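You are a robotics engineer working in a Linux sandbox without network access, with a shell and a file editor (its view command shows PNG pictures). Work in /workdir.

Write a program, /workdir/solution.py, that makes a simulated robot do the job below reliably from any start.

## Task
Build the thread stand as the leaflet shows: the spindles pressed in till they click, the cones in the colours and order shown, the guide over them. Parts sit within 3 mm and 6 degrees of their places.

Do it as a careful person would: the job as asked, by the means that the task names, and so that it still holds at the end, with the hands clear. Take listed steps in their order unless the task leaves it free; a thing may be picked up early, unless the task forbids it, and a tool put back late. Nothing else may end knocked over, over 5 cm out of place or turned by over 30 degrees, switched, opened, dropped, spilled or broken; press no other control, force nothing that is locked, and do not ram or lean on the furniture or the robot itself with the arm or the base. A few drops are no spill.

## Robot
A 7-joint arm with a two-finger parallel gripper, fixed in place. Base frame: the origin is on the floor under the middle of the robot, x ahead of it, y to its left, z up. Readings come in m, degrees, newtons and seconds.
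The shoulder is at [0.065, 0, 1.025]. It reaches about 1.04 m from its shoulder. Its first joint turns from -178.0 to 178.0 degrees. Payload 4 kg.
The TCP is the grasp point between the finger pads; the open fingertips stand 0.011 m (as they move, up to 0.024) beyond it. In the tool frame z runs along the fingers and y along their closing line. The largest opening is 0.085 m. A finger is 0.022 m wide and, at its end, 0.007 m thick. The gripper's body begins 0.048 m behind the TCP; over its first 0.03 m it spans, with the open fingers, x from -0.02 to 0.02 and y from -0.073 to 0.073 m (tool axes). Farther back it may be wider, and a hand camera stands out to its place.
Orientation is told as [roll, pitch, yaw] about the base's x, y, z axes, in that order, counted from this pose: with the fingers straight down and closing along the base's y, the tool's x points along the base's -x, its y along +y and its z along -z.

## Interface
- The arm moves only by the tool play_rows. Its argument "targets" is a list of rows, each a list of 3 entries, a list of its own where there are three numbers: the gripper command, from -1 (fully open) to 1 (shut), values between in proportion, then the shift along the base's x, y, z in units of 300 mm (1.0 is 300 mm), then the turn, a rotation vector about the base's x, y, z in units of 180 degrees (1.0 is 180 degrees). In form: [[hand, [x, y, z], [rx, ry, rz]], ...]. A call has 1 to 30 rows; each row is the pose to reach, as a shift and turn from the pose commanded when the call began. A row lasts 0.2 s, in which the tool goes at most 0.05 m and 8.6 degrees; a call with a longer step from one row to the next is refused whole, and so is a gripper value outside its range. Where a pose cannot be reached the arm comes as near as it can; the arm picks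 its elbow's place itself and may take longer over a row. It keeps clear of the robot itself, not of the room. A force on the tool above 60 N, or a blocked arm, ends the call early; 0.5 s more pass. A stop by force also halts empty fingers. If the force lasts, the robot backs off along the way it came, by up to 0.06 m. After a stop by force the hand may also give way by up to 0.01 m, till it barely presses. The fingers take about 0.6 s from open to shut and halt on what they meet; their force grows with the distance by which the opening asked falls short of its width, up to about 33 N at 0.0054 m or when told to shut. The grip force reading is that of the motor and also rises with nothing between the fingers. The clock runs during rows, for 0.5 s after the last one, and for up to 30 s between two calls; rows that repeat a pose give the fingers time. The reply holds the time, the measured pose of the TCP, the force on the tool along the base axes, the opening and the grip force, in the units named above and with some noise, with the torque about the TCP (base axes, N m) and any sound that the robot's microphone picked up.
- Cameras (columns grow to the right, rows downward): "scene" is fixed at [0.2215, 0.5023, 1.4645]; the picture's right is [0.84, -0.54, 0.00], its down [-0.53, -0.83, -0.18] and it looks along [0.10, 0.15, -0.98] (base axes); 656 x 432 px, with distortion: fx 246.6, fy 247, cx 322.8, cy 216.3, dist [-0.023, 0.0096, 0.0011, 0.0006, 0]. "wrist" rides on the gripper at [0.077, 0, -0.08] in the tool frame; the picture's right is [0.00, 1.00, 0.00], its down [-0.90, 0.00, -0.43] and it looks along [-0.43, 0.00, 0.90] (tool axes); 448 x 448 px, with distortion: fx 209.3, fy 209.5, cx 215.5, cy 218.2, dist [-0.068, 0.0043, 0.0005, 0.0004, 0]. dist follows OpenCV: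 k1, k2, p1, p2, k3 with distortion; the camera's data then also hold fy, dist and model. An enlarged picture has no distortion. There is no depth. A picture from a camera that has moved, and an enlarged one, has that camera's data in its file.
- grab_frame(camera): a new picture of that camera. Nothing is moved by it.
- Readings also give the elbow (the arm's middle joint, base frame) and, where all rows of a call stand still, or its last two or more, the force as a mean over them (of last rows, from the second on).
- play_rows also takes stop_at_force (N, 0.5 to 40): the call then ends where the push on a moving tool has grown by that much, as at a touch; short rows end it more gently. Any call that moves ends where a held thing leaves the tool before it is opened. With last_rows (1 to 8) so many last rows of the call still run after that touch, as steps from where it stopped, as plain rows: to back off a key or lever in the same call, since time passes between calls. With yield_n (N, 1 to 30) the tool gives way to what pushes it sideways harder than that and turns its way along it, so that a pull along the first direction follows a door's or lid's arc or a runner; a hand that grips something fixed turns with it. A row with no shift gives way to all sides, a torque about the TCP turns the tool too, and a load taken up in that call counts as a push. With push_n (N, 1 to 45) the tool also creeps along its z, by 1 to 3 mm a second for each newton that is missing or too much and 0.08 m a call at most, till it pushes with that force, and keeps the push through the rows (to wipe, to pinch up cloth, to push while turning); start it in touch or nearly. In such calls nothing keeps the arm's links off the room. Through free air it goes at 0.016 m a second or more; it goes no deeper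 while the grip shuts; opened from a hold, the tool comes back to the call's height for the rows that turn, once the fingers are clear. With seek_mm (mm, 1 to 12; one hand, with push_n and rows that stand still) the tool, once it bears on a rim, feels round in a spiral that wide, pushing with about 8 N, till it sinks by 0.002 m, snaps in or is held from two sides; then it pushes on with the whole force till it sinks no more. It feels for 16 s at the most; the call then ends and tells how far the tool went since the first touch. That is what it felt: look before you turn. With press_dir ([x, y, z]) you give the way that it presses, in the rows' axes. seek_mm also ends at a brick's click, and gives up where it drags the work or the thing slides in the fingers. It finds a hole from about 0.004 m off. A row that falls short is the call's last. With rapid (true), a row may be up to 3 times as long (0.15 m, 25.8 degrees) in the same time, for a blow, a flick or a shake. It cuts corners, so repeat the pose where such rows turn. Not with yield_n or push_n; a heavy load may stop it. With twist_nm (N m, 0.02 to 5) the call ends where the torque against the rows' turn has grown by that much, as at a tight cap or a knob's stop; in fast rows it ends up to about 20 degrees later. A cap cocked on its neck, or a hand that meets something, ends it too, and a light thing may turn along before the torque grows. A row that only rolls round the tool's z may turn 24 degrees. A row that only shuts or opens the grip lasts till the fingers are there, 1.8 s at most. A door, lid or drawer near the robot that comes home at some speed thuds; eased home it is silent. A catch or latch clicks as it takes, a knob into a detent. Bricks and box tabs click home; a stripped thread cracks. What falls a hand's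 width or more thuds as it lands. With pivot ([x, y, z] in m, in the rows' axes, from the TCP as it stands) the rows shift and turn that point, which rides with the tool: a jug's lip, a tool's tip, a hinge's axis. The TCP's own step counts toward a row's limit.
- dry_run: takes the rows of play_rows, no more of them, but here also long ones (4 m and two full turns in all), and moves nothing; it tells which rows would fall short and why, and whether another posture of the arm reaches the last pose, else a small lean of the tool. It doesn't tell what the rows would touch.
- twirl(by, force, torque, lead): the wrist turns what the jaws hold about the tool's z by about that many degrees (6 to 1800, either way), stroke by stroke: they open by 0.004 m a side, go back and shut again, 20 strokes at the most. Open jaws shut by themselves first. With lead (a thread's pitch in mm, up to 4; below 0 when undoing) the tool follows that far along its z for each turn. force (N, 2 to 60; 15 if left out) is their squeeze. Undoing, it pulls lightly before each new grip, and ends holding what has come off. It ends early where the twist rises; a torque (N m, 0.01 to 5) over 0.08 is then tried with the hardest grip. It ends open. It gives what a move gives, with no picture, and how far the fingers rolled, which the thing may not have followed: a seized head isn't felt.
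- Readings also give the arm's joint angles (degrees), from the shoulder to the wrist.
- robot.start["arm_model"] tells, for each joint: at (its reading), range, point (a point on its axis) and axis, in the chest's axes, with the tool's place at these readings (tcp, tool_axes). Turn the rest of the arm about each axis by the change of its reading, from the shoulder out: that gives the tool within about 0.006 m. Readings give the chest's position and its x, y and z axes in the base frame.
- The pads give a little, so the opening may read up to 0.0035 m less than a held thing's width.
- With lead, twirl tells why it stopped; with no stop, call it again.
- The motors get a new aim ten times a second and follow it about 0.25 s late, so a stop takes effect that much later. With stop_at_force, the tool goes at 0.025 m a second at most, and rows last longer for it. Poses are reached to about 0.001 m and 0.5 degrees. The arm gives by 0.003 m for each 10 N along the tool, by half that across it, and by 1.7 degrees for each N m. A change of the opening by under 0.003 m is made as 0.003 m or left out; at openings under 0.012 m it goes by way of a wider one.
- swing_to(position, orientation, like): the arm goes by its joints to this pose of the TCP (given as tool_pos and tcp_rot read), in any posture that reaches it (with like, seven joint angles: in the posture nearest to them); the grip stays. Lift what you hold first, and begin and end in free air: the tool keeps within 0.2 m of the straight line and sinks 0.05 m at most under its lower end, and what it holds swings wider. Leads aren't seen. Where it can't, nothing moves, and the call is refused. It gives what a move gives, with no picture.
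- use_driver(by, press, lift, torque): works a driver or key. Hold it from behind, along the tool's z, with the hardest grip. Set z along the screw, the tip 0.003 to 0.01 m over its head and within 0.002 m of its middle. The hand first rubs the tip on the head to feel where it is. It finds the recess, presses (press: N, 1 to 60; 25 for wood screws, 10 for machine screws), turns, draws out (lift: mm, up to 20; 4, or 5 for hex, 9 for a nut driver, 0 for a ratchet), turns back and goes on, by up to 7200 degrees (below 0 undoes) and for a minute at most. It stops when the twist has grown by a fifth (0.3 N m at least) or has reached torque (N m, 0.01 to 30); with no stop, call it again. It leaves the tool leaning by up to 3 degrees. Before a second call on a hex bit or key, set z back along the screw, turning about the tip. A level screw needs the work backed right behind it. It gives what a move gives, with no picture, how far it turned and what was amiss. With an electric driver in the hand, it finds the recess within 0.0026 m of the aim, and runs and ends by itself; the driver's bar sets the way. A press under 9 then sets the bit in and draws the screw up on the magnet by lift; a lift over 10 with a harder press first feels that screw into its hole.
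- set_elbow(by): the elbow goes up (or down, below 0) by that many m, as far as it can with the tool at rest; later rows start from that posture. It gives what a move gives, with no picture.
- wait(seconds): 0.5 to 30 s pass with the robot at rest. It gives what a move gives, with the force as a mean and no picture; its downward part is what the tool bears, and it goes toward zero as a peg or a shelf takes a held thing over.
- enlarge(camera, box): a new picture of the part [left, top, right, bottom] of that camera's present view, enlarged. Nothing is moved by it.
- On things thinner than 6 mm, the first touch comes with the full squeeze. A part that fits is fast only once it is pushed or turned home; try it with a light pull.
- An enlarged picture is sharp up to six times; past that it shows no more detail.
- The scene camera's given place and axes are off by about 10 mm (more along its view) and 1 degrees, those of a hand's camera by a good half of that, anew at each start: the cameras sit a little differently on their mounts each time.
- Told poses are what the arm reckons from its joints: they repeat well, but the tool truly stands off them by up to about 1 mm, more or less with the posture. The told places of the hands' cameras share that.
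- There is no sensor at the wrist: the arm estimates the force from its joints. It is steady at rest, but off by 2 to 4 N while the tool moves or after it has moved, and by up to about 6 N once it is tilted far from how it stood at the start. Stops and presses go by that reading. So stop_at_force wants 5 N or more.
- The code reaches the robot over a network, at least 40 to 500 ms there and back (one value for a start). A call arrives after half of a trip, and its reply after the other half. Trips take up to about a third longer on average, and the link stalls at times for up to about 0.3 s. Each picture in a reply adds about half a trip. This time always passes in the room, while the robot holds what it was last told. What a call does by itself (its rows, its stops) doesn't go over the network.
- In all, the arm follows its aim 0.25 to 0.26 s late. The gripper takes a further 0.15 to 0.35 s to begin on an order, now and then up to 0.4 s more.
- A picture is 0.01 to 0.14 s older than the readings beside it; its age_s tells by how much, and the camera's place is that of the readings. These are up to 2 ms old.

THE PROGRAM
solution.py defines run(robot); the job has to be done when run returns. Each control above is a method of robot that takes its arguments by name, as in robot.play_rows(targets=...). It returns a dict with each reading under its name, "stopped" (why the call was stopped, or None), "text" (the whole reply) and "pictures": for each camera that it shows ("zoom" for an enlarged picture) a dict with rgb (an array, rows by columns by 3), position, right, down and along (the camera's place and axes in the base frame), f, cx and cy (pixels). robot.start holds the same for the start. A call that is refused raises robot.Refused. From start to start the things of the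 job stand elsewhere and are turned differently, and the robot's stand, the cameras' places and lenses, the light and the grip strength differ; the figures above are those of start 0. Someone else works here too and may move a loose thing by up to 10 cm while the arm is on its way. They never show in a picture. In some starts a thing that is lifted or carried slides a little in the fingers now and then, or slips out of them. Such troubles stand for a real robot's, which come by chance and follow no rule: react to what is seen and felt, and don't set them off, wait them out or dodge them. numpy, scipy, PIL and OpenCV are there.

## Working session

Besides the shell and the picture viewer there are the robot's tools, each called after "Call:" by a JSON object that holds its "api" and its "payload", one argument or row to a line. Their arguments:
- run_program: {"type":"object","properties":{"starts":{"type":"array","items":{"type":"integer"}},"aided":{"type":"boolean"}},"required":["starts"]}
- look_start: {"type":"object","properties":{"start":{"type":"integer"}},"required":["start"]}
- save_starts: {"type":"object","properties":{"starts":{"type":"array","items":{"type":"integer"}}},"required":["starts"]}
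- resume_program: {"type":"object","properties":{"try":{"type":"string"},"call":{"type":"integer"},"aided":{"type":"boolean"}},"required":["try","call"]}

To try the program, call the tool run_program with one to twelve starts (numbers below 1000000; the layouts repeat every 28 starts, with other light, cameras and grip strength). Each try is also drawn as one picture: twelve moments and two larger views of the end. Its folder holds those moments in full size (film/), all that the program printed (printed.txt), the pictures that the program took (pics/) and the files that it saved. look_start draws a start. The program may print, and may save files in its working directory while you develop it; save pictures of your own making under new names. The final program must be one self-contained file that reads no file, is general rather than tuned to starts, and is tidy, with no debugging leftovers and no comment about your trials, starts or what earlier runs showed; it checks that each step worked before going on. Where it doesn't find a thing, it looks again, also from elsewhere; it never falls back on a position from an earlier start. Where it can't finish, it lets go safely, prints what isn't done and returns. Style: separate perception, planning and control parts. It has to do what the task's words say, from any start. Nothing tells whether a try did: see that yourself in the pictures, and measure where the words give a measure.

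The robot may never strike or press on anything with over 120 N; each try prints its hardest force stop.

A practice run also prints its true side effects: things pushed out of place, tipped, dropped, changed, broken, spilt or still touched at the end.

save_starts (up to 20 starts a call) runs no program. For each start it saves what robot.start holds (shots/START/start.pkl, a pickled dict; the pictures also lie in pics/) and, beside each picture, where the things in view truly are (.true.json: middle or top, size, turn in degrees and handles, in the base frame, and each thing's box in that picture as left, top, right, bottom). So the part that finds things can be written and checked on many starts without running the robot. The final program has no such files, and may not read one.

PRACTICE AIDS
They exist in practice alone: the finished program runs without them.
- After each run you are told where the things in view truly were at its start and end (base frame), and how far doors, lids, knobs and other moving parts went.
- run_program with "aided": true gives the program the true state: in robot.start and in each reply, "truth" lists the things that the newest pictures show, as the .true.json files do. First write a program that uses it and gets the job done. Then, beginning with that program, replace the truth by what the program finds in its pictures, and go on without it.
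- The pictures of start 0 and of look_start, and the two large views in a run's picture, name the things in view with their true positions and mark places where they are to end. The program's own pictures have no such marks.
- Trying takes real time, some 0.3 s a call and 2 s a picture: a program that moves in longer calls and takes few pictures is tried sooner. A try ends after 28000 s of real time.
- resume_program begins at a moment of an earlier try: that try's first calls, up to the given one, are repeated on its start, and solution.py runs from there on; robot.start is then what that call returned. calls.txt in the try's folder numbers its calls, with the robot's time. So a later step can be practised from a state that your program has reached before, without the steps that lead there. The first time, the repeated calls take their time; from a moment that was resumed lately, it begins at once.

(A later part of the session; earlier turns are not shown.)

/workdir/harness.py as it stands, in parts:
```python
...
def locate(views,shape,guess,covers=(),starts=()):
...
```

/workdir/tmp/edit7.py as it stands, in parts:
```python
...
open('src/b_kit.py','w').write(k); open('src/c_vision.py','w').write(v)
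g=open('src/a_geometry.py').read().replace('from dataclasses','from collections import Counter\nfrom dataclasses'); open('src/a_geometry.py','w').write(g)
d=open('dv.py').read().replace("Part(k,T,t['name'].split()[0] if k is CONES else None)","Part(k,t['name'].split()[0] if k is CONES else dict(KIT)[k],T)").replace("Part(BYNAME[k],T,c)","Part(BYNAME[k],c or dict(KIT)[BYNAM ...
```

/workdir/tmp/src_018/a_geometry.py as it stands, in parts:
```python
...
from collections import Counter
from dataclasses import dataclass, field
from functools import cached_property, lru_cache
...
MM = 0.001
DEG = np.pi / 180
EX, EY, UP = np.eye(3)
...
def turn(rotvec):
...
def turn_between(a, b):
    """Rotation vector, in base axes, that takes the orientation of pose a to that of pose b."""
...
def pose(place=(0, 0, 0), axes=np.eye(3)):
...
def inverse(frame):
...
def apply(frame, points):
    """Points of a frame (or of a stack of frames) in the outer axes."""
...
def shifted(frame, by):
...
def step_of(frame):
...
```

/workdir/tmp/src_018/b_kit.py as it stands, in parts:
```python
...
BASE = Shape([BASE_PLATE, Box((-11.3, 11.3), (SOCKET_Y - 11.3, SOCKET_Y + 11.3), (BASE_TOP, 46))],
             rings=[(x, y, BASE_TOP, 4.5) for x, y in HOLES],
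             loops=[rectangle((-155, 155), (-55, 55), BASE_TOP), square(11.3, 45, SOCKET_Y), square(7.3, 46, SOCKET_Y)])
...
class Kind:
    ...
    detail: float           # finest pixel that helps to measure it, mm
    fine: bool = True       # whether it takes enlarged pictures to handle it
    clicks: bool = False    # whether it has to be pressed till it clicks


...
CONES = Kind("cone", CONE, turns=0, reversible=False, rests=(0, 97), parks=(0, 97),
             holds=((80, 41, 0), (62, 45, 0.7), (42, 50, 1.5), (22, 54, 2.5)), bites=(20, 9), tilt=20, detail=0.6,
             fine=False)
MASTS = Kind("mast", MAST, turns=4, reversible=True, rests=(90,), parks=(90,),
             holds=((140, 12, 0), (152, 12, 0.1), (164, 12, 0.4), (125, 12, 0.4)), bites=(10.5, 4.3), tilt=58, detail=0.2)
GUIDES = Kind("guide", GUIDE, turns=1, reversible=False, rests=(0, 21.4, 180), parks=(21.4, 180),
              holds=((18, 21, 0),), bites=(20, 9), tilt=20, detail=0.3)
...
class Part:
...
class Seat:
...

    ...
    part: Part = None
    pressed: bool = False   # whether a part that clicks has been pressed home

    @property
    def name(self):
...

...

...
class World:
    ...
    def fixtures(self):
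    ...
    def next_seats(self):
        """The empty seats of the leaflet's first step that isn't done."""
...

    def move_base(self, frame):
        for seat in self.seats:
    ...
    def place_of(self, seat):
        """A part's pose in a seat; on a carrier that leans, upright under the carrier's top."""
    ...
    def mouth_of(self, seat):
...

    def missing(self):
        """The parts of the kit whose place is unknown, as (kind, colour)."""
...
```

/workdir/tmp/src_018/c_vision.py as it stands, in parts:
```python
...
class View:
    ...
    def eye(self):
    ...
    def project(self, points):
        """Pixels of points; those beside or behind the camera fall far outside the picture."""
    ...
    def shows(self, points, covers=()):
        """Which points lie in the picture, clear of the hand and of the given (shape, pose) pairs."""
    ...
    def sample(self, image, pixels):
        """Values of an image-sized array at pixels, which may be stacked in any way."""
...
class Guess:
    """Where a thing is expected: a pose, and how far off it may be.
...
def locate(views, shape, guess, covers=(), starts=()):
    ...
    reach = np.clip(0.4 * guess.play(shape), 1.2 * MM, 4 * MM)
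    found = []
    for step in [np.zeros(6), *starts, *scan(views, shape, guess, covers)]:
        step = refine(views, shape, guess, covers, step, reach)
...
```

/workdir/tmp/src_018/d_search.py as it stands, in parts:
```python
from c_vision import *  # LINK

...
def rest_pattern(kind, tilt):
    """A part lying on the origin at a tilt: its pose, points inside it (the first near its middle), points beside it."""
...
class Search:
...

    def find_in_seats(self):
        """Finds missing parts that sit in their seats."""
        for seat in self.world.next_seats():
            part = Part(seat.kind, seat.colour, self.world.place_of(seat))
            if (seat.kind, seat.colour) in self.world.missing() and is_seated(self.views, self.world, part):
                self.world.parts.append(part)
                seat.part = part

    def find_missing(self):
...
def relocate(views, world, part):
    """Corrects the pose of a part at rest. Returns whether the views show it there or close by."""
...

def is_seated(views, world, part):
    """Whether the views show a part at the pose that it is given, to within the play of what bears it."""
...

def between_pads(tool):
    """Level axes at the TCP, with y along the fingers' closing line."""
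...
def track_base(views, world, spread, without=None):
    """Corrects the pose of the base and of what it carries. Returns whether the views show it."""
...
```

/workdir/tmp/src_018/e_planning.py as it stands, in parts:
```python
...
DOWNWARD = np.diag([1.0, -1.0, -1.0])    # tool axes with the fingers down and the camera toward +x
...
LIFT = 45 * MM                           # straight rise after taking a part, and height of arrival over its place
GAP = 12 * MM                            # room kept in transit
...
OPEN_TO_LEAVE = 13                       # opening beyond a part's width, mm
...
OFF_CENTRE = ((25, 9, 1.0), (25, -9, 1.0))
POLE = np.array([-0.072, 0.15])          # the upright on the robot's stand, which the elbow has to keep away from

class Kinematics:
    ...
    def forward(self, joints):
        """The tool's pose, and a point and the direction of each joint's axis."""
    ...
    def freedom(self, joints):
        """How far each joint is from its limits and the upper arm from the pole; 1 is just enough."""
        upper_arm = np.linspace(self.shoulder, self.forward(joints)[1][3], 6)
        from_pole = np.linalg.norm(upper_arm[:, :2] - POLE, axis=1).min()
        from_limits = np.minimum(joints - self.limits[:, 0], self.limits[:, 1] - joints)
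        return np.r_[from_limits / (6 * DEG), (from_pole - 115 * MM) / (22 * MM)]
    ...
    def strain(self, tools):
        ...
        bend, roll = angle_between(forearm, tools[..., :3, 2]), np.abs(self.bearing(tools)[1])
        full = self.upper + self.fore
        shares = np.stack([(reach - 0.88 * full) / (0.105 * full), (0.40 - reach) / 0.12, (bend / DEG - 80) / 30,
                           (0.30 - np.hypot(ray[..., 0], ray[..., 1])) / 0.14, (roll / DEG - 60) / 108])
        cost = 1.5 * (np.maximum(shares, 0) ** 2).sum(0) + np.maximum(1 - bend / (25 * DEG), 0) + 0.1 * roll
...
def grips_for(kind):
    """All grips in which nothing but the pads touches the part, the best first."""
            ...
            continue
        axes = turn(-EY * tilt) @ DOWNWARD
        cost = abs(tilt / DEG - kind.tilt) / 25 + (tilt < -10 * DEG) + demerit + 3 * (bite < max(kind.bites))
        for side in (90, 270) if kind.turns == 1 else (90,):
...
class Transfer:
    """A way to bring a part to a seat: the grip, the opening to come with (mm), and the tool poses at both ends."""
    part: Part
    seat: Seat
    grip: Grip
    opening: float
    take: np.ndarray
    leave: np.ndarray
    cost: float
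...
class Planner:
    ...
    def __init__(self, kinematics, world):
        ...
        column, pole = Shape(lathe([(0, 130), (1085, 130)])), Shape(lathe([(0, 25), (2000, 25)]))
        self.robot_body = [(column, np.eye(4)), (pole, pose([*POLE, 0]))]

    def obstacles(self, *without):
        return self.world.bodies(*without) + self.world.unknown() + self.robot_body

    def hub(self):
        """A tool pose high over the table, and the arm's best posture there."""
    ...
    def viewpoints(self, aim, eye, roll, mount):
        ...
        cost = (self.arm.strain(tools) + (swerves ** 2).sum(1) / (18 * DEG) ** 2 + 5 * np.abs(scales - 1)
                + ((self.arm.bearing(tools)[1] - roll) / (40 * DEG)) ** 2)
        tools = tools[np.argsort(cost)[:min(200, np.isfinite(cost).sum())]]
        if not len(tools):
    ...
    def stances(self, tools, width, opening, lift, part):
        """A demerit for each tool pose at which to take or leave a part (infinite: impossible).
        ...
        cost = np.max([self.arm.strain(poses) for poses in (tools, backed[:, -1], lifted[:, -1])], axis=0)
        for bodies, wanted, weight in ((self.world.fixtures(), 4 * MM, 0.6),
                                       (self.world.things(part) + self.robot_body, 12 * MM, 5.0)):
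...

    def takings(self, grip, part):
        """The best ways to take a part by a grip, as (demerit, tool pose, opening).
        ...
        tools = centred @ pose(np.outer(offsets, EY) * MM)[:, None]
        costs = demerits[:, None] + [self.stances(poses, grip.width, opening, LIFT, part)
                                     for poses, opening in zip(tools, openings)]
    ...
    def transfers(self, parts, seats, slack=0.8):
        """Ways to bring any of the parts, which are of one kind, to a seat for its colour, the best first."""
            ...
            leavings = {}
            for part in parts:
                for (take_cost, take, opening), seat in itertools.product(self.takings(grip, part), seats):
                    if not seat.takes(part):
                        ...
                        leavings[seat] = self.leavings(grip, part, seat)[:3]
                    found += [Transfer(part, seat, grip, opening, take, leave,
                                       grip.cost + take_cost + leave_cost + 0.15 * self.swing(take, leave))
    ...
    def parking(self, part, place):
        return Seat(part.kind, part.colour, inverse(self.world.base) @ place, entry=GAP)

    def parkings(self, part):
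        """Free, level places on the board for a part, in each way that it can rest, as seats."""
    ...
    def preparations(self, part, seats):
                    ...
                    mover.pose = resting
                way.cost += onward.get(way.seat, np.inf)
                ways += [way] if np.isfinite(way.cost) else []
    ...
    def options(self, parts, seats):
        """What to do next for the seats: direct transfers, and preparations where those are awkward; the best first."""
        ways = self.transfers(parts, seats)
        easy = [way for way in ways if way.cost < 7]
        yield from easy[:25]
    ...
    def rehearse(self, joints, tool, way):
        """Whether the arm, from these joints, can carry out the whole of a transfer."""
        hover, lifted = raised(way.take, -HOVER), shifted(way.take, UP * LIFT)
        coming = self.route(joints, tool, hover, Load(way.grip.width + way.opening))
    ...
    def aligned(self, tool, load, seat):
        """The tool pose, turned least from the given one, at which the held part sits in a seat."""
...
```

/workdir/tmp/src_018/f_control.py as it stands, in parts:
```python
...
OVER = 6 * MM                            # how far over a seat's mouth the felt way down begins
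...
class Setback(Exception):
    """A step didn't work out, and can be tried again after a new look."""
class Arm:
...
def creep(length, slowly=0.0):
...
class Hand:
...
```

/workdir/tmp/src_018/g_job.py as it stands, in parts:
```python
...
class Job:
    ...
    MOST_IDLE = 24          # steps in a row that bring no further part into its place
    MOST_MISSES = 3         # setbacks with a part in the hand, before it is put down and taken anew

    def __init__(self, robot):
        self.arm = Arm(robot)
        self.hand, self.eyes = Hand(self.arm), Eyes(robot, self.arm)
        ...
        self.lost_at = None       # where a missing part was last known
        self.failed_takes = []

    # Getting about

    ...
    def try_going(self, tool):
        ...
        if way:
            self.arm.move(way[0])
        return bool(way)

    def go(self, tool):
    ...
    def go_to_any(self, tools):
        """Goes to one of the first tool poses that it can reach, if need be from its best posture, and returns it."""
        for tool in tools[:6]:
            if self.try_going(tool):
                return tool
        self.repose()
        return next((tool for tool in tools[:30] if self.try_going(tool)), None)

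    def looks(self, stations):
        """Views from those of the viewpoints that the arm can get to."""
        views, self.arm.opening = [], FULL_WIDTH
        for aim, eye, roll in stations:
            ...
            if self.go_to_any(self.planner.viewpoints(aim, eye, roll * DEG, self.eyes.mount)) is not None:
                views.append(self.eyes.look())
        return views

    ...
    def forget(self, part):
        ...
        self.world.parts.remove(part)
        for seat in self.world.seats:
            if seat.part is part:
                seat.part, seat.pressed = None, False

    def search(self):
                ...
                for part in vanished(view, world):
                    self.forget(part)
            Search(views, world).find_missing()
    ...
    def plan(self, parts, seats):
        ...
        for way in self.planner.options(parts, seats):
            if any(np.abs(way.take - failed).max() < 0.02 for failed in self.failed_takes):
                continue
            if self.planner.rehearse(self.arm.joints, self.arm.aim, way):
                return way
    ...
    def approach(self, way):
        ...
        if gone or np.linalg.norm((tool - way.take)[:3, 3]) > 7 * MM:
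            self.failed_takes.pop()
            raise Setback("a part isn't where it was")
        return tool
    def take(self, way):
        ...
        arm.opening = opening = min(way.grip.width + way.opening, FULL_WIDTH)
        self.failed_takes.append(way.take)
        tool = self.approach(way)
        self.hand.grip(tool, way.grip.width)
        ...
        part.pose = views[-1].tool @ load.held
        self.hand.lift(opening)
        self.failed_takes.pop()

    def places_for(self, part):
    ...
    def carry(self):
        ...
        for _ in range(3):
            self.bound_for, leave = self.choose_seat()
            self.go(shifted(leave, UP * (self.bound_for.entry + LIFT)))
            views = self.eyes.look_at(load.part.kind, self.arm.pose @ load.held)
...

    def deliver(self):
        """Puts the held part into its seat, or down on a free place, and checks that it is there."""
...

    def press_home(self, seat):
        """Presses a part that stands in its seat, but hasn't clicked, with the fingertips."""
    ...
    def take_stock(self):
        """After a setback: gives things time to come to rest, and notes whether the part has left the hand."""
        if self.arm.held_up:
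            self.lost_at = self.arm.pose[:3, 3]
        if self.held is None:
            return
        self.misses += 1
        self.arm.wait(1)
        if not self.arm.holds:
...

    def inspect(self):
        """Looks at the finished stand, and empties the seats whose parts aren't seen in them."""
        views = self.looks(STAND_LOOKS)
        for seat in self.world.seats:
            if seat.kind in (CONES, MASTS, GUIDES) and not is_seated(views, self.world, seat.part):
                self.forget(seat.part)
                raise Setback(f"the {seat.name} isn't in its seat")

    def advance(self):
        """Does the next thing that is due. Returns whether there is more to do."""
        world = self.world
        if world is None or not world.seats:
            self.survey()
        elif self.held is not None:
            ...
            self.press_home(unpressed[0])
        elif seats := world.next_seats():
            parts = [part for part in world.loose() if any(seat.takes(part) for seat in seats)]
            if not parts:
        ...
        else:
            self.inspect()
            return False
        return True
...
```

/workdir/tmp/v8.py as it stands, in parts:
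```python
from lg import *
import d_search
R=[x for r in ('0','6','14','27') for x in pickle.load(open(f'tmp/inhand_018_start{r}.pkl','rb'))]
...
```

```bash
cd /workdir && cat src/f_control.py; cat harness.py; cat build.py
```

```text
from e_planning import *  # LINK

# ======================================================================================================
# Control
# ======================================================================================================

READ_AXES = np.diag([-1.0, 1.0, -1.0])   # the tool's axes where its orientation reads 0, 0, 0
FULL_WIDTH = 85                          # the fingers' largest opening, mm
OVER = 6 * MM                            # how far over a seat's mouth the felt way down begins
# Where to try a mouth, one place after the other: at its middle, then on two rings round it.
HOPS = np.vstack([np.zeros(3), heading(np.arange(6) * 60 * DEG) * 1.8 * MM,
                  heading((np.arange(6) + 0.5) * 60 * DEG) * 3.2 * MM])


class Setback(Exception):
    """A step didn't work out, and can be tried again after a new look."""


class Arm:
    """Moves the tool and the fingers, and keeps the latest readings.

    aim, opening: the commanded pose and the commanded opening (mm); pose, width: the measured ones.
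    offset: the steady shift and turn, in base axes, from the pose that is read to the one that the camera tells.
    """

    def __init__(self, robot):
        self.robot, self.kinematics = robot, Kinematics(robot.start)
        self.clicked, self.held_up, self.held_width, self.offset = False, False, None, np.zeros((2, 3))
        self.note(robot.start)
        self.aim, self.opening = self.pose, FULL_WIDTH

    def note(self, reply):
        axes = Rotation.from_euler("xyz", reply["tcp_rot"], degrees=True).as_matrix() @ READ_AXES
        self.reading, self.joints = pose(reply["tool_pos"], axes), np.radians(reply["joint angles"])
        self.width, self.force = reply["width"] / MM, np.array(reply["wrist_force"])
        self.stopped = reply["stopped"] or ("out of reach" if "out of reach" in reply.get("text", "") else None)
        self.clicked |= "snap" in str(reply.get("heard"))

    def call(self, control, **arguments):
        try:
            self.note(control(**arguments))
        except self.robot.Refused as refusal:
            raise Setback(f"the robot refused a move ({refusal})") from refusal

    @property
    def pose(self):
        return pose(self.reading[:3, 3] + self.offset[0], turn(self.offset[1]) @ self.reading[:3, :3])

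    @property
    def holds(self):
        return self.held_width is not None and self.width > 0.35 * self.held_width

    def off(self, tool):
        return np.linalg.norm((self.pose - tool)[:3, 3])

    def play(self, tools, **options):
        """Runs through tool poses that are a row apart. Returns whether it got to the last one without a stop."""
        fingers = float(1 - 2 * self.opening / FULL_WIDTH)
        for first in range(0, len(tools), 30):
            batch = tools[first:first + 30]
            shifts, turns = (batch[:, :3, 3] - self.aim[:3, 3]) / 0.3, turn_between(self.aim, batch) / np.pi
            rows = [[fingers, shift.tolist(), turn_.tolist()] for shift, turn_ in zip(shifts, turns)]
            self.call(self.robot.play_rows, targets=rows, **options)
            self.aim = self.pose if self.stopped else batch[-1]
            if self.held_width is not None and not self.holds:
                raise Setback("the part slipped out of the fingers")
            if self.stopped:
                return False
        return True

    def move(self, stops, pace=1.0, fingers_first=False):
        """Goes through the stops in free air and comes to rest."""
        stops = [self.aim] + [b for a, b in itertools.pairwise([self.aim, *stops]) if np.abs(a - b).max() > 1e-5]
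        tools = self.kinematics.sweep(stops, eased=True, pace=pace) if len(stops) > 1 else np.array(stops)
        if not self.play(np.array([self.aim] * fingers_first + [*tools, tools[-1]])) or self.off(tools[-1]) > 7 * MM:
            self.held_up, reason = True, self.stopped or "it touched something"
            self.back_off([stops[0], *tools])
            raise Setback(f"the arm was held up ({reason})")
        gap = (self.pose - self.aim)[:3, 3]
        self.aim = shifted(self.aim, gap if np.linalg.norm(gap) > 2.5 * MM else 0.25 * gap)

    def back_off(self, tools):
        """Goes back a little along the tool poses that it has just failed to run through."""
        gaps = np.array([self.off(tool) for tool in tools])
        passed = [tool for tool, gap in zip(tools[:gaps.argmin()], gaps) if gap > 20 * MM]
        if self.play(self.kinematics.sweep([self.aim, passed[-1] if passed else tools[0]], eased=True, pace=0.5)):
            self.aim = self.pose

    def feel(self, start, way, depths, force):
        """Goes to a nearby pose and from there through the depths along a direction, till it meets the force."""
        tools = [*self.kinematics.sweep([self.aim, start]), *shifted(start, np.multiply.outer(depths, way))]
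        free = self.play(np.array(tools), stop_at_force=force)
        if not free:
            self.aim = shifted(start, way * ((self.pose - start)[:3, 3] @ way))
        return free

    def shift(self, by):
        """A short straight step, in touch or not."""
        self.play(np.array([shifted(self.aim, by)] * 2))

    def ease_off(self):
        """Stops pushing on what the tool touches."""
        if self.off(self.aim) > 2.5 * MM:
            self.move([self.pose], pace=0.3)

    def shut(self):
        self.opening = 0
        self.play(np.array([self.aim] * 2))

    def wait(self, seconds):
        self.call(self.robot.wait, seconds=seconds)

    def swing(self, tool, joints):
        """Goes by the joints to a pose and a posture."""
        angles = Rotation.from_matrix(tool[:3, :3] @ READ_AXES).as_euler("xyz", degrees=True)
        self.call(self.robot.swing_to, position=tool[:3, 3].tolist(), orientation=angles.tolist(),
                  like=np.degrees(joints).tolist())
        self.aim = tool if self.off(tool) < 2.5 * MM else self.pose


def creep(length, slowly=0.0):
    """Depths for a felt move over a length, in short steps over its first stretch."""
    return np.r_[np.arange(2 * MM, slowly, 2 * MM), np.linspace(slowly, length, int((length - slowly) / (20 * MM)) + 2)[1:]]


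class Hand:
    """The moves that are made in touch with things."""
    TOUCH = 7           # force that counts as a touch, N
    PUSH = 16           # push that a gripped part bears without sliding in the fingers, N
    FIRM = 50           # hardest push with the fingertips, N

    def __init__(self, arm):
        self.arm = arm

    def height_over(self, tool):
        return self.arm.pose[2, 3] - tool[2, 3]

    def grip(self, tool, width):
        """From where it hovers, goes to a tool pose and closes the fingers on a part of this width (mm)."""
        arm, hover, opening = self.arm, raised(tool, -HOVER), self.arm.opening
        arm.feel(hover, tool[:3, 2], creep(HOVER), self.TOUCH)
        if arm.off(tool) > 3 * MM:
            arm.move([hover], pace=0.5)
            raise Setback("the hand met something on its way to the part")
        arm.shut()
        if not max(width - 9, 0.35 * width) < arm.width < width + 5:
            self.let_go(opening)
            raise Setback("the fingers didn't close on the part")
        arm.held_width = width

    def lift(self, opening):
        """Lifts the gripped part; if it is caught, puts it back and opens to a width (mm)."""
        arm, start = self.arm, self.arm.aim
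        if not arm.feel(start, UP, creep(LIFT), 2 * self.TOUCH):
            arm.move([start], pace=0.3)
            self.let_go(opening)
            raise Setback("the part is caught on something")

    def let_go(self, opening):
        """Opens to a width (mm) and backs away along the fingers."""
        arm = self.arm
        arm.ease_off()
        arm.opening, arm.held_width = min(opening, FULL_WIDTH), None
        arm.move([raised(arm.aim, -HOVER)], pace=0.6, fingers_first=True)

    def lower(self, tool, entry, foot):
        """Lowers the held part along the upright line through a tool pose, until it bears on something.

        foot: the part's lower end in the tool's frame, which is kept on its line though the tool leans a little.
        """
        arm = self.arm
        lean = (arm.aim - arm.pose)[:3, :3] @ foot
        start = pose(tool[:3, 3] + lean + UP * (entry + OVER), arm.aim[:3, :3])
        arm.feel(start, -UP, creep(OVER + entry + 16 * MM, slowly=2 * OVER), self.TOUCH)

    def insert(self, tool, seat, foot, tries):
        """From over its mouth, brings the held part into a seat, where the tool has this pose."""
        arm, arm.clicked = self.arm, False
        for hop in HOPS[:tries]:
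            self.lower(shifted(tool, hop), seat.entry, foot)
            if arm.clicked or self.height_over(tool) < seat.entry - 5 * MM:
                break
            arm.move([shifted(arm.aim, UP * (min(seat.entry, 15 * MM) + OVER))], pace=0.5)
        else:
            raise Setback(f"the {seat.name} didn't find its way in")
        if not arm.clicked and (seat.kind.clicks or self.height_over(tool) > 3 * MM):
            arm.feel(arm.aim, -UP, creep(self.height_over(tool) + 26 * MM, slowly=14 * MM), self.PUSH)
        if not arm.clicked and self.height_over(tool) > 4 * MM:
            if arm.feel(arm.aim, UP, creep(seat.entry + 2 * GAP - self.height_over(tool)), self.PUSH):
                raise Setback(f"the {seat.name} didn't go home")

    def press(self, tool):
        """From over a tool pose, pushes straight down with the shut fingertips, till it clicks or at the hardest.

        Returns whether what it pressed on is now as low as the pose says.
        """
        arm, arm.clicked, unloaded = self.arm, False, self.arm.force
        above = arm.aim
        arm.feel(above, -UP, creep(self.height_over(tool) + 12 * MM), self.TOUCH)
        start = arm.pose
        for _ in range(16):
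            missing = self.FIRM - (arm.force - unloaded)[2]
            if arm.clicked or missing < 1 or self.height_over(tool) < -7 * MM:
                break
            arm.shift((start - arm.pose)[:3, 3] * (1, 1, 0) - UP * np.clip(0.6 * missing, 1.5, 5) * MM)
        arm.ease_off()
        home = arm.clicked or abs(self.height_over(tool)) < 2.5 * MM
        arm.move([above], pace=0.5)
        return home


class Eyes:
    """Takes pictures with the hand's camera and the fixed one."""

    def __init__(self, robot, arm):
        self.robot, self.arm, self.camera = robot, arm, Camera()
        self.pairs = []     # for each picture so far, the tool's pose as read and the camera's as told
        self.latest = self.view(robot.start["pictures"]["wrist"])

    @property
    def mount(self):
        """The hand camera's pose in the tool's frame."""
        return inverse(self.latest.tool) @ self.latest.pose

    def hand(self):
        return hand_shape(int(round(self.arm.width)))

    def from_pose(self, tool):
        """A stand-in for the view from a tool pose, to tell what it would show."""
        return self.latest.carried(tool, self.hand())

    def view(self, picture):
        view = View(picture, self.camera)
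        self.pairs.append((self.arm.reading, view.told))
        told_mount, self.arm.offset = reconcile(*np.swapaxes(self.pairs, 0, 1))
        view.tool = view.told @ inverse(told_mount)
        view.covers = [(self.hand(), view.tool)]
        return view

    def look(self):
        self.latest = self.view(self.robot.grab_frame(camera="wrist")["pictures"]["wrist"])
        return self.latest

    def look_closely(self, points, detail=0.0):
        """An enlarged picture that holds the points, with pixels no finer than `detail` (m) there."""
        view = self.from_pose(self.arm.pose)
        pixels = np.clip(view.project(points), 0, view.size)
        finest = detail / view.pixel_size(points.mean(0)) * view.size.min()
        side = int(np.clip(max(np.ptp(pixels, axis=0).max() + 24, finest), view.size.min() / 5.5, view.size.min()))
        corner = np.clip((pixels.min(0) + pixels.max(0) - side) / 2, 0, view.size - side).astype(int)
        reply = self.robot.enlarge(camera="wrist", box=[*corner.tolist(), *(corner + side).tolist()])
        return self.view(reply["pictures"]["zoom"])

    def look_at(self, kind, frame):
        """A whole picture and, where its pixels are too coarse for a part at this pose, an enlarged one."""
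        views = [self.look()]
        if kind.fine:
            views.append(self.look_closely(apply(frame, kind.shape.corners), kind.detail * MM))
        return views

    def look_from_above(self):
        return View(self.robot.grab_frame(camera="scene")["pictures"]["scene"], Camera())
import pickle as _pk, time as _tm, traceback as _tb
NOTES=[]; _R=[None]
def _note(text):
    r=_R[0]; NOTES.append('%4d %s'%(len(r.log) if r else -1,text))
def _f(T):
    s=step_of(T); return '[%s]'%' '.join('%.1f'%x for x in np.r_[s[:3]/MM,s[3:]/DEG])
_SH={id(k.shape):k.name for k in (SPINDLES,HOLDERS,CONES,MASTS,GUIDES)}; _SH.update({id(BASE):'base',id(LEAFLET):'leaflet'})
_locate=locate
def locate(views,shape,guess,covers=(),starts=()):
    import sys
    frame,borne=_locate(views,shape,guess,covers,starts); who=sys._getframe(1).f_code.co_name
    if who not in('accept','find_base','calibrate','<listcomp>') and not (who=='vanished' and borne>.5):
        _note('  %s %s %.2f d%s'%(who,_SH.get(id(shape)),borne,_f(inverse(guess.about)@frame@inverse(guess.frame)@guess.about)))
    return frame,borne
def _wrap(cls,name,show):
    old=getattr(cls,name)
    def new(self,*a,**k):
        try: out=old(self,*a,**k)
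        except Setback as e: _note('%s SETBACK %s'%(name,e)); raise
        _note('%s %s'%(name,show(self,out,*a,**k))); return out
    setattr(cls,name,new)
_b=lambda job,T:_f(inverse(job.world.base)@T)
_wrap(Job,'plan',lambda s,w,*a:'%s %s c%.1f o%d take%s leave%s %s'%(w.part.colour,w.part.kind.name,w.cost,w.opening,_b(s,w.take),_b(s,w.leave),'' if w.seat in s.world.seats else 'PARK'))
_parts=lambda s,*a:' '.join('%s%s%s'%(p.colour[:3],p.kind.name[0],_b(s,p.pose)) for p in s.world.loose())+' missing %s'%[(k.name,c) for k,c in s.world.missing()]
_wrap(Job,'survey',lambda s,o:'base %s mount %s order %s '%(_f(s.world.base),_f(s.eyes.camera.mount),[x.colour for x in s.world.seats[8:12]])+_parts(s))
_wrap(Job,'search',_parts); _wrap(Job,'repose',lambda s,o:np.degrees(s.arm.joints).round())
_wrap(Job,'take',lambda s,o,w:'width %.1f'%s.arm.width); _wrap(Job,'deliver',lambda s,o:'done'); _wrap(Job,'inspect',lambda s,o:'ok')
_st=lambda s,T:'off %s F %s %s'%(_f(pose((s.arm.pose-T)[:3,3],s.arm.pose[:3,:3]@T[:3,:3].T)),s.arm.force.round(1),'CLICK' if s.arm.clicked else '')
_wrap(Hand,'lower',lambda s,o,T,*a:_st(s,T)+' '+str(s.arm.stopped)[:20]); _wrap(Hand,'insert',lambda s,o,T,*a,**k:_st(s,T)); _wrap(Hand,'press',lambda s,o,T:str(o))
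_wrap(Job,'measure_load',lambda s,o,v:'%.1f w%.1f'%(o/MM,s.arm.width))
class Logged:
    def __init__(s,robot):
        s._r=robot; s.start=robot.start; s.Refused=robot.Refused; s.log=[]; s.t0=_tm.time()
    def __getattr__(s,name):
        def call(**kw):
            o=getattr(s._r,name)(**kw); s.log.append((name,kw,o,_tm.time()-s.t0))
            if len(s.log)%60==0: s.save()
            if o.get('heard'): _note('  heard %s F %s'%(o['heard'],o.get('wrist_force')))
            if o.get('stopped') and ('stop_at_force' not in kw or 'the force on' not in o['stopped']): _note('  stopped %s'%o['stopped'])
            return o
        return call
    def save(s):
        _pk.dump((dict(s.start),s.log),open('log.pkl','wb')); open('notes.txt','w').write('\n'.join(NOTES)+'\n')
_run=run
def run(robot):
    r=_R[0]=Logged(robot); NOTES.clear()
    try: _run(r)
    except Exception: print(_tb.format_exc())
    finally:
        r.save(); print('calls',len(r.log),'real %.0f'%(_tm.time()-r.t0),'sim',max([o.get('time_s',0) for _,_,o,_ in r.log]+[0]))
import sys,glob,re
parts=[open(f).read() for f in sorted(glob.glob('/workdir/src/[a-z]_*.py'))]
text='\n\n'.join(re.sub(r'^from \w+ import \*  # LINK\n\n*','',p,flags=re.M) for p in parts)
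for extra in sys.argv[1:]: text+='\n\n'+open(extra).read()
open('/workdir/solution.py','w').write(text); compile(text,'solution.py','exec'); print(len(text.splitlines()),'lines')
```

```bash
cd /workdir && cat > tmp/e1.py <<'EOF'
import re
def sub(path, old, new, count=1):
    s=open(path).read()
    assert s.count(old)>=1, (path, old)
    assert count!=1 or s.count(old)==1, (path, old, s.count(old))
    open(path,'w').write(s.replace(old,new))
B,D,E,F,G=['src/%s.py'%n for n in ('b_kit','d_search','e_planning','f_control','g_job')]
# ---- kit
sub(B,'''    fine: bool = True       # whether it takes enlarged pictures to handle it
''','')
sub(B,'''(22, 54, 2.5)), bites=(20, 9), tilt=20, detail=0.6,
             fine=False)''','''(22, 54, 2.5)), bites=(20, 15, 9), tilt=20, detail=0.3)''')
sub(B,'''    pressed: bool = False   # whether a part that clicks has been pressed home
''','''    pressed: bool = False   # whether a part that clicks has been pressed home
    amiss: int = 0          # how often a part has been seen not to sit right in it
''')
sub(B,'''    def move_base(self, frame):''','''    def unseat(self, part):
        for seat in self.seats:
            if seat.part is part:
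                seat.part, seat.pressed = None, False

    def move_base(self, frame):''')
sub(B,'''    def missing(self):''','''    def sunk(self, kind, frame):
        """How far a part at this pose has to rise to be free of a seat that it stands in."""
        ways_out = [self.mouth_of(seat) - frame[:3, 3] for seat in self.seats
                    if seat.kind is kind and (seat.carrier is None or seat.carrier.part is not None)]
        return max([0] + [way[2] for way in ways_out if np.hypot(*way[:2]) < 12 * MM])

    def missing(self):''')
# ---- perception
sub(D,'''            part = Part(seat.kind, seat.colour, self.world.place_of(seat))
            if (seat.kind, seat.colour) in self.world.missing() and is_seated(self.views, self.world, part):
                self.world.parts.append(part)
                seat.part = part
''','''            if (seat.kind, seat.colour) in self.world.missing():
                part = Part(seat.kind, seat.colour, self.world.place_of(seat))
                frame, borne = locate_seated(self.views, self.world, part)
                if borne > 0.7 or borne > 0.45 and self.has_colour(part):
                    self.world.parts.append(part)
                    seat.part, part.pose = part, frame
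''')
sub(D,'''    def find_in_seats(self):
        """Finds missing parts that sit in their seats."""
''','''    def has_colour(self, part):
        """Whether the views show a part's colour where it stands upright."""
        frame, inside, _ = rest_pattern(part.kind, 0)
        points = apply(part.pose @ inverse(frame), inside)
        names = np.concatenate([view.sample(names, view.project(points[view.shows(points)]))
                                for view, names in zip(self.views, self.names)])
        return part.colour == "steel" or (names == part.colour).sum() > 0.5 * len(names)

    def find_in_seats(self):
        """Finds missing parts that stand in their seats."""
''')
s=open(D).read()
a=s.index('def is_seated('); b=s.index('def between_pads')
s=s[:a]+'''def sway(world, frame):
    """About how far (mm) the play of the stand lets a part at this height stand off its place."""
    return 2 + 12 * (frame - world.base)[2, 3]


def locate_seated(views, world, part):
    """Where the views show a part that has been put into the stand, and how well they do."""
    shape, covers, play = part.kind.shape, world.bodies(part), sway(world, part.pose)
    frame, borne = locate(views, shape, Guess(part.pose, (play, play, 2, 2, 2, 2), part.pose), covers)
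    if part.kind is CONES:
        standing = locate(views, shape, Guess(part.pose, (2.5, 2.5, 0.3, 0.2, 0.2, 0.1), part.pose), covers)
        frame, borne = standing if standing[1] > borne - 0.1 else (frame, borne)
    return frame, borne


def sits_right(world, seat, frame, slack):
    """Whether a part at this pose is home in a seat. Only a cone can be home and yet off centre, by the slack (mm)."""
    off = step_of(inverse(world.place_of(seat)) @ frame)
    limit = slack if seat.kind is CONES else 2.2 * sway(world, frame)
    return np.hypot(*off[:2]) < limit * MM and abs(off[2]) < 4 * MM and np.linalg.norm(off[3:5]) < 7 * DEG


'''+s[b:]
open(D,'w').write(s)
# ---- planning
sub(E,'''        """How far each joint is from its limits and the upper arm from the pole; 1 is just enough."""
        upper_arm = np.linspace(self.shoulder, self.forward(joints)[1][3], 6)
        from_pole = np.linalg.norm(upper_arm[:, :2] - POLE, axis=1).min()
''','''        """How far each joint is from its limits and the links from the pole; 1 is just enough."""
        points = self.forward(joints)[1]
        from_pole = np.linalg.norm(np.linspace(points[[1, 3]], points[[3, 5]], 6)[..., :2] - POLE, axis=-1).min()
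''')
sub(E,"which the elbow has to keep away from","which the arm has to keep away from")
sub(E,'''        full = self.upper + self.fore
''','''        full, from_pole = self.upper + self.fore, np.linalg.norm((self.shoulder + ray)[..., :2] - POLE, axis=-1)
''')
sub(E,'''(roll / DEG - 60) / 108])''','''(roll / DEG - 60) / 108,
                           (0.19 - from_pole) / 0.05])''')
sub(E,'''    """A way to bring a part to a seat: the grip, the opening to come with (mm), and the tool poses at both ends."""
''','''    """A way to bring a part to a seat.

    opening: the width to come with beyond the part's (mm); lift: the first, straight rise; take, leave: tool poses.
    """
''')
sub(E,'''    opening: float
    take: np.ndarray''','''    opening: float
    lift: float
    take: np.ndarray''')
sub(E,'''        self.robot_body = [(column, np.eye(4)), (pole, pose([*POLE, 0]))]
''','''        self.robot_body = [(column, np.eye(4)), (pole, pose([*POLE, 0]))]
        self.failed = []    # tool poses at which taking or leaving went wrong, since a part was last seated
        self.parked = 0     # how many parts have been parked since then
''')
sub(E,'''        for bodies, wanted, weight in ((self.world.fixtures()''','''        for failed in self.failed:
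            apart = np.c_[(tools - failed)[:, :3, 3] / (30 * MM), turn_between(failed, tools) / (20 * DEG)]
            cost += 4 * np.exp(-(apart ** 2).sum(1))
        for bodies, wanted, weight in ((self.world.fixtures()''')
sub(E,"def takings(self, grip, part):","def takings(self, grip, part, lift):")
sub(E,"self.stances(poses, grip.width, opening, LIFT, part)","self.stances(poses, grip.width, opening, lift, part)")
sub(E,'''            for part in parts:
                for (take_cost, take, opening), seat in itertools.product(self.takings(grip, part), seats):''','''            for part, lift in zip(parts, lifts):
                for (take_cost, take, opening), seat in itertools.product(self.takings(grip, part, lift), seats):''')
sub(E,'''        found = []
        for grip in grips_for(seats[0].kind):''','''        found, lifts = [], [LIFT + self.world.sunk(part.kind, part.pose) for part in parts]
        for grip in grips_for(parts[0].kind):''')
sub(E,"Transfer(part, seat, grip, opening, take, leave,","Transfer(part, seat, grip, opening, lift, take, leave,")
sub(E,"inverse(self.world.base) @ place, entry=GAP)","inverse(self.world.base) @ place, GAP + self.world.sunk(part.kind, place))")
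sub(E,"way.cost += onward.get(way.seat, np.inf)","way.cost += onward.get(way.seat, np.inf) + 2 * self.parked")
sub(E,'''        ways = self.transfers(parts, seats)
        easy''','''        guide = self.world.seats[-1].part
        if guide is not None:   # it bars the way to all other seats
            parts, seats = [guide], self.parkings(guide)
        ways = self.transfers(parts, seats)
        easy''')
sub(E,"shifted(way.take, UP * LIFT)","shifted(way.take, UP * way.lift)")
sub(E,'''+ demerit + 3 * (bite < max(kind.bites))''','''+ demerit + 3 * shallow ** 2''')
sub(E,'''        axes = turn(-EY * tilt) @ DOWNWARD
        cost''','''        axes, shallow = turn(-EY * tilt) @ DOWNWARD, (kind.bites[0] - bite) / np.ptp(kind.bites)
        cost''')
# ---- control
sub(F,'''    def lift(self, opening):
        """Lifts the gripped part; if it is caught, puts it back and opens to a width (mm)."""''','''    def lift(self, height, opening):
        """Lifts the gripped part; if it is caught, puts it back and opens to a width (mm)."""''')
sub(F,"creep(LIFT), 2 * self.TOUCH","creep(height), 2 * self.TOUCH")
sub(F,'''        """A whole picture and, where its pixels are too coarse for a part at this pose, an enlarged one."""
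        views = [self.look()]
        if kind.fine:
            views.append(self.look_closely(apply(frame, kind.shape.corners), kind.detail * MM))
        return views
''','''        """A whole picture, and an enlarged one of a part at this pose."""
        return [self.look(), self.look_closely(apply(frame, kind.shape.corners), kind.detail * MM)]
''')
# ---- job
sub(G,'''        self.failed_takes = []

    # Getting''','''        self.goal = None          # the tool pose at which a part is being taken or left
        self.inspected = False    # whether the stand has been looked over since it last changed

    # Getting''')
sub(G,'''    def looks(self, stations):
        """Views from those of the viewpoints that the arm can get to."""
''','''    def looks(self, stations, subject=None):
        """Views from those of the viewpoints that the arm can get to; enlarged to hold the subject's points, if any."""
''')
sub(G,"                views.append(self.eyes.look())\n        return views","                views.append(self.eyes.look() if subject is None else self.eyes.look_closely(subject))\n        return views")
sub(G,'''        for tool in tools[:6]:
            if self.try_going(tool):
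                return tool
        self.repose()
''','''        with suppress(Setback):
            for tool in tools[:6]:
                if self.try_going(tool):
                    return tool
        self.repose()
''')
sub('src/a_geometry.py','from dataclasses','from contextlib import suppress\nfrom dataclasses')
sub(G,'''        for seat in self.world.seats:
            if seat.part is part:
                seat.part, seat.pressed = None, False
''','''        self.world.unseat(part)
''')
sub(G,'''            if any(np.abs(way.take - failed).max() < 0.02 for failed in self.failed_takes):
                continue
''','')
sub(G,'''        self.failed_takes = []
        self.forget''','''        self.forget''')
sub(G,"            self.failed_takes.pop()\n            raise","            self.goal = None\n            raise")
sub(G,"        self.failed_takes.append(way.take)\n","        self.goal = way.take\n")
sub(G,'''        self.hand.lift(opening)
        self.failed_takes.pop()
''','''        self.world.unseat(part)
        self.hand.lift(way.lift, opening)
''')
sub(G,'''            self.bound_for, leave = self.choose_seat()
            self.go(shifted(leave, UP''','''            self.bound_for, self.goal = self.choose_seat()
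            self.go(shifted(self.goal, UP''')
s=open(G).read()
a=s.index('    def deliver(self):'); b=s.index('    def press_home')
s=s[:a]+'''    def check(self, seat, views, slack):
        """Makes sure that a seat's part sits right; if it doesn't, it counts as loose or as missing."""
        part = seat.part
        frame, borne = locate_seated(views, self.world, part)
        if borne < 0.4:
            self.forget(part)
            raise Setback(f"the {seat.name} isn't in its seat")
        if not sits_right(self.world, seat, frame, slack + 0.4 * seat.amiss):
            self.world.unseat(part)
            part.pose, seat.amiss = frame, seat.amiss + 1
            raise Setback(f"the {seat.name} doesn't sit right")
        if part.kind is MASTS:
            part.pose = frame

    def release(self, place):
        """Lets go of the held part, which then stands at a pose, and returns views of it."""
        load, self.held, self.goal = self.held, None, None
        load.part.pose = place
        self.hand.let_go(load.width + OPEN_TO_LEAVE)
        return self.eyes.look_at(load.part.kind, place)

    def bring_over(self, seat):
        """Lines the held part up just over a seat, and returns the tool pose at which it will be home."""
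        leave = self.planner.aligned(self.arm.aim, self.held, seat)
        self.go(shifted(leave, UP * (seat.entry + OVER)))
        return leave

    def fit(self, seat):
        load = self.held
        self.sight(seat)
        self.hand.insert(self.bring_over(seat), seat, load.held[:3, 3], tries=1 + 6 * self.misses)
        seat.part, seat.pressed, self.inspected = load.part, self.arm.clicked, False
        views = self.release(self.world.place_of(seat))
        if not seat.pressed:
            self.check(seat, views, self.CENTRED)
        self.planner.failed, self.planner.parked = [], 0

    def park(self, seat):
        load = self.held
        self.hand.lower(self.bring_over(seat), seat.entry, np.zeros(3))
        self.planner.parked += 1
        if not relocate(self.release(self.arm.pose @ load.held), self.world, load.part):
            self.forget(load.part)
            raise Setback(f"the {seat.name} isn't where it was left")

    def deliver(self):
        """Puts the held part into its seat, or down on a free place, and checks that it is there."""
        self.carry()
        (self.fit if self.bound_for in self.world.seats else self.park)(self.bound_for)

'''+s[b:]
a=s.index('    def inspect(self):'); b=s.index('    def advance')
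s=s[:a]+'''    def inspect(self):
        """Looks the stand over, and empties the seats whose parts don't sit right."""
        world = self.world
        shown = [seat for seat in world.seats if seat.part is not None and seat.kind in (CONES, MASTS, GUIDES)]
        bodies = [(BASE, world.base)] + [(seat.kind.shape, seat.part.pose) for seat in shown]
        views = self.looks(STAND_LOOKS, np.vstack([apply(frame, shape.corners) for shape, frame in bodies]))
        if not track_base(views, world, (3, 3, 2, 0.1, 0.1, 1)):
            raise Setback("the stand doesn't show")
        for seat in shown:
            self.check(seat, views, self.STILL_CENTRED)
        self.inspected = True

'''+s[b:]
open(G,'w').write(s)
sub(G,'''        if self.arm.held_up:
            self.lost_at = self.arm.pose[:3, 3]
''','''        if self.arm.held_up:
            self.lost_at = self.arm.pose[:3, 3]
        if self.goal is not None:
            self.planner.failed.append(self.goal)
            self.goal = None
''')
sub(G,'''        elif seats := world.next_seats():
            parts''','''        elif not self.inspected and all(seat.kind is MASTS for seat in world.next_seats()):
            self.inspect()
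        elif seats := world.next_seats():
            parts''')
sub(G,'''            self.inspect()
            return False''','''            return False''')
sub(G,'''before it is put down and taken anew
''','''before it is put down and taken anew
    CENTRED = 1.8           # how far off its spindle a cone may seem to stand when it is let go, mm
    STILL_CENTRED = 3.0     # the same when the whole stand is seen from afar
''')
EOF
python3 tmp/e1.py && python3 build.py harness.py && cat tmp/t24.py tmp/t22.py
```

```text
2240 lines
from t22 import *
import e_planning
# why does the arm fail to follow?
old=Kinematics.follow
def follow(self,joints,tools):
    r=old(self,joints,tools)
    if r is None:
        least=np.minimum(self.freedom(joints)-.1,1)
        for tool in tools:
            step=self.toward(joints,tool); joints=joints+step; joints=joints+self.toward(joints,tool)
            if (self.freedom(joints)<least).any(): CNT[int(np.argmin(self.freedom(joints)-least))]+=1; break
            if np.abs(step).max()>28*DEG: CNT['step%d'%np.abs(step).argmax()]+=1; break
    return r
Kinematics.follow=follow

for f in [f for n in sys.argv[1:] for f in SURVEYS if f.endswith('start'+n+'/log.pkl')]:
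    CNT=Counter(); st,w,first,raws,zooms=scene_of(f)
    print(f[14:-8],' | '.join(x for x in plan_all(st,w) if not x.startswith('stes')),dict(CNT),flush=True)
# offline planning of the whole job
from dv import *
from g_job import *
def plan_all(st,w,verbose=True):
    K=Kinematics(st); P=Planner(K,w); w.seats=stand_seats(['white','red','yellow','blue'])
    hub,qh=P.hub(); tool,q=hub,qh; out=[]
    for kind in (SPINDLES,HOLDERS,CONES,MASTS,GUIDES):
        for _ in range(8):
            seats=[s for s in w.seats if s.kind is kind and s.part is None]
            if not seats: break
            t0=time.time(); parts=[p for p in w.loose() if p.kind is kind and p.colour in [s.colour for s in seats]]
            got=None; ways=[]
            for n,way in enumerate(P.options(parts,seats)):
                ways.append(way)
                if P.rehearse(q,tool,way): got=(way,n,''); break
                if P.rehearse(qh,hub,way): got=(way,n,'HUB'); tool,q=hub,qh; break
            if not got: out.append(f'FAIL {kind.name} {parts[0].colour} {len(ways)} {fmt(inverse(w.base)@parts[0].pose)} {time.time()-t0:.0f}s'); 
            if not got:
                seats[0].part=parts[0]; s0=[s for s in seats if s.colour==parts[0].colour][0]; seats[0].part=None; s0.part=parts[0]; parts[0].pose=w.place_of(s0); continue
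            way,n,tag=got
            hover,lifted=raised(way.take,-HOVER),shifted(way.take,UP*LIFT); above=shifted(way.leave,UP*(way.seat.entry+LIFT))
            q=P.route(q,tool,hover,Load(way.grip.width+way.opening))[1]; q=P.follow(q,[hover,way.take,lifted])[-1]
            q=P.route(q,lifted,above,way.load)[1]; tool=raised(way.leave,-HOVER); q=P.follow(q,[above,way.leave,tool])[-1]
            way.part.pose=w.place_of(way.seat); way.seat.part=way.part
            lean=lambda T:angle_between(-UP,T[:3,2])/DEG
            out.append(f"{way.part.colour[:3]}{kind.name[0]}{'' if way.seat in w.seats else '(PARK)'} c{way.cost:.1f} {lean(way.take):.0f}/{lean(way.leave):.0f}{'' if way.opening==20 else ' o%d'%way.opening}{' n%d'%n if n else ''}{tag} {time.time()-t0:.0f}s")
    return out
if __name__=='__main__':
  for f in SURVEYS[int(sys.argv[1]):int(sys.argv[2])]:
    st,w,first,raws,zooms=scene_of(f)
    print(f[14:-8],' | '.join(plan_all(st,w)),flush=True)
```

```bash
cd /workdir && cat > tmp/ed.py <<'EOF'
def sub(path, old, new, count=1):
    s=open(path).read()
    assert s.count(old)>=1, (path, old)
    assert count!=1 or s.count(old)==1, (path, old, s.count(old))
    open(path,'w').write(s.replace(old,new))
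def between(path,a,b,new):
    s=open(path).read(); i=s.index(a); j=s.index(b,i); open(path,'w').write(s[:i]+new+s[j:])
A,B,C,D,E,F,G=['/workdir/src/%s.py'%n for n in ('a_geometry','b_kit','c_vision','d_search','e_planning','f_control','g_job')]
EOF
cat > tmp/e2.py <<'EOF'
from ed import *
sub(A,'from contextlib import suppress\n','')
sub(G,'''        with suppress(Setback):
            for tool in tools[:6]:
                if self.try_going(tool):
                    return tool
''','''        for tool in tools[:6]:
            if self.try_going(tool):
                return tool
''')
sub(G,'''        if way:
            self.arm.move(way[0])
''','''        if way:
            self.planner.failed.append(tool)    # until it is reached
            self.arm.move(way[0])
            self.planner.failed.pop()
''')
sub(E,'''        for failed in self.failed:
            apart = np.c_[(tools - failed)[:, :3, 3] / (30 * MM), turn_between(failed, tools) / (20 * DEG)]
            cost += 4 * np.exp(-(apart ** 2).sum(1))
''','''        cost += self.wariness(tools)
''')
sub(E,'''    def hub(self):''','''    def wariness(self, tools):
        """A demerit for tool poses that are close to ones that failed."""
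        gaps = [np.c_[(tools - failed)[:, :3, 3] / (30 * MM), turn_between(failed, tools) / (20 * DEG)]
                for failed in self.failed]
        return sum(4 * np.exp(-(gap ** 2).sum(1)) for gap in gaps)

    def hub(self):''')
sub(E,"(40 * DEG)) ** 2)\n","(40 * DEG)) ** 2 + self.wariness(tools))\n")
sub(E,"tool poses at which taking or leaving went wrong, since","tool poses at which something went wrong, since")
EOF
cd tmp && python3 e2.py; cd .. && sed -i 's/UP\*LIFT)/UP*way.lift)/' tmp/t22.py && cat tmp/dv.py | head -60; ls runs | tail -30; cat tmp/w7.py
```

```text
011_start0
012_start0
012_start18
012_start22
012_start6
013_start1
013_start10
013_start11
013_start14
013_start2
013_start27
013_start3
013_start4
013_start5
013_start7
013_start8
013_start9
014_start5
014_start7
015_start1
015_start3
016_start0
016_start1
016_start14
016_start6
017_start3
018_start0
018_start14
018_start27
018_start6
import sys; sys.path.append('tmp')
from t22 import *
rng=np.random.default_rng(0)
for n in sys.argv[1:]:
    f=[f for f in SURVEYS if f.endswith('start%s/log.pkl'%n)][0]
    st,w,first,raws,zooms=scene_of(f)
    K=Kinematics(st); P=Planner(K,w); w.seats=stand_seats(['white','red','yellow','blue'])
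    for s in w.seats[:12]:
        if s.colour=='red': continue
        p=[p for p in w.loose() if s.takes(p)][0]; p.pose=w.place_of(s); s.part=p
    red=[p for p in w.parts if p.colour=='red'][0]
    F=pose(red.pose[:3,3],axes_from(red.pose[:3,2],-UP))   # x up
    for h,wd in((22,54),(42,50),(62,45)):
      for sk,FLIP in((0,0),(20,0),(0,1),(20,1)):
        def ev(X):
            tilt,roll,skew=X.T*DEG
            ov=np.minimum(12,(15-11*np.abs(np.cos(tilt)))/np.sin(tilt))
            G=raised(pose(UP*h*MM,turn(-EY*tilt[:,None])@DOWNWARD),((ov-fingertip(wd))*MM)[:,None])
            T=F@turn_about_z(roll)@G@turn_about_z(np.pi*FLIP)
            c=apply(F,UP*h*MM); T=pose(c)@turn_about_z(skew)@pose(-c)@T
            extra=int(round(wd*(1/np.cos(sk*DEG)-1)+11*np.tan(sk*DEG)))
            backed=np.stack([raised(T,-b) for b in np.linspace(0,HOVER,4)],1)
            strain=np.max([K.strain(p) for p in(T,backed[:,-1],shifted(T,UP*LIFT))],0)
            B=Load(wd+7+extra).balls
            cl=lambda b:clearance(B,backed,b,15*MM).min(1)/MM
            out=np.c_[cl(w.fixtures()),cl([(LEAFLET,w.leaflet)]),cl(w.things(red)[1:]),cl([(CONE,red.pose)]),strain]
            return np.min(out[:,:4]+(2,0,0,5),1)-np.where(np.isfinite(strain),2*strain,99),out
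        X=np.c_[rng.uniform(105,152,300),rng.uniform(-50,50,300),rng.uniform(-sk,sk,300)]
        for it,sg in enumerate((5,2.5,1)):
            s,o=ev(X); b=np.argsort(-s)[:6]; Xb=X[b]; X=np.vstack([Xb,np.repeat(Xb,20,0)+rng.normal(size=(120,3))*sg]); X[:,2]=np.clip(X[:,2],-sk,sk)
        s,o=ev(X); k=s.argmax(); print(n,h,sk,FLIP,X[k].round(0),o[k].round(1),flush=True)cat: tmp/dv.py: No such file or directory
```

```bash
cd /workdir && ls runs/018_start0 runs/018_start0/film; ls shots 2>/dev/null | head -40 | tr '\n' ' '
```

```text
runs/018_start0:
calls.txt
film
film.png
log.pkl
notes.txt
pics
printed.txt
solution.py

runs/018_start0/film:
00_0s.png
01_21s.png
02_87s.png
03_119s.png
04_176s.png
05_227s.png
06_323s.png
07_410s.png
08_601s.png
09_822s.png
10_1081s.png
11_1199s.png
0 1 10 11 12 13 14 15 16 17 18 19 2 20 21 22 23 24 25 26 27 28 3 34 37 4 5 55 56 6 62 7 8 9 
```

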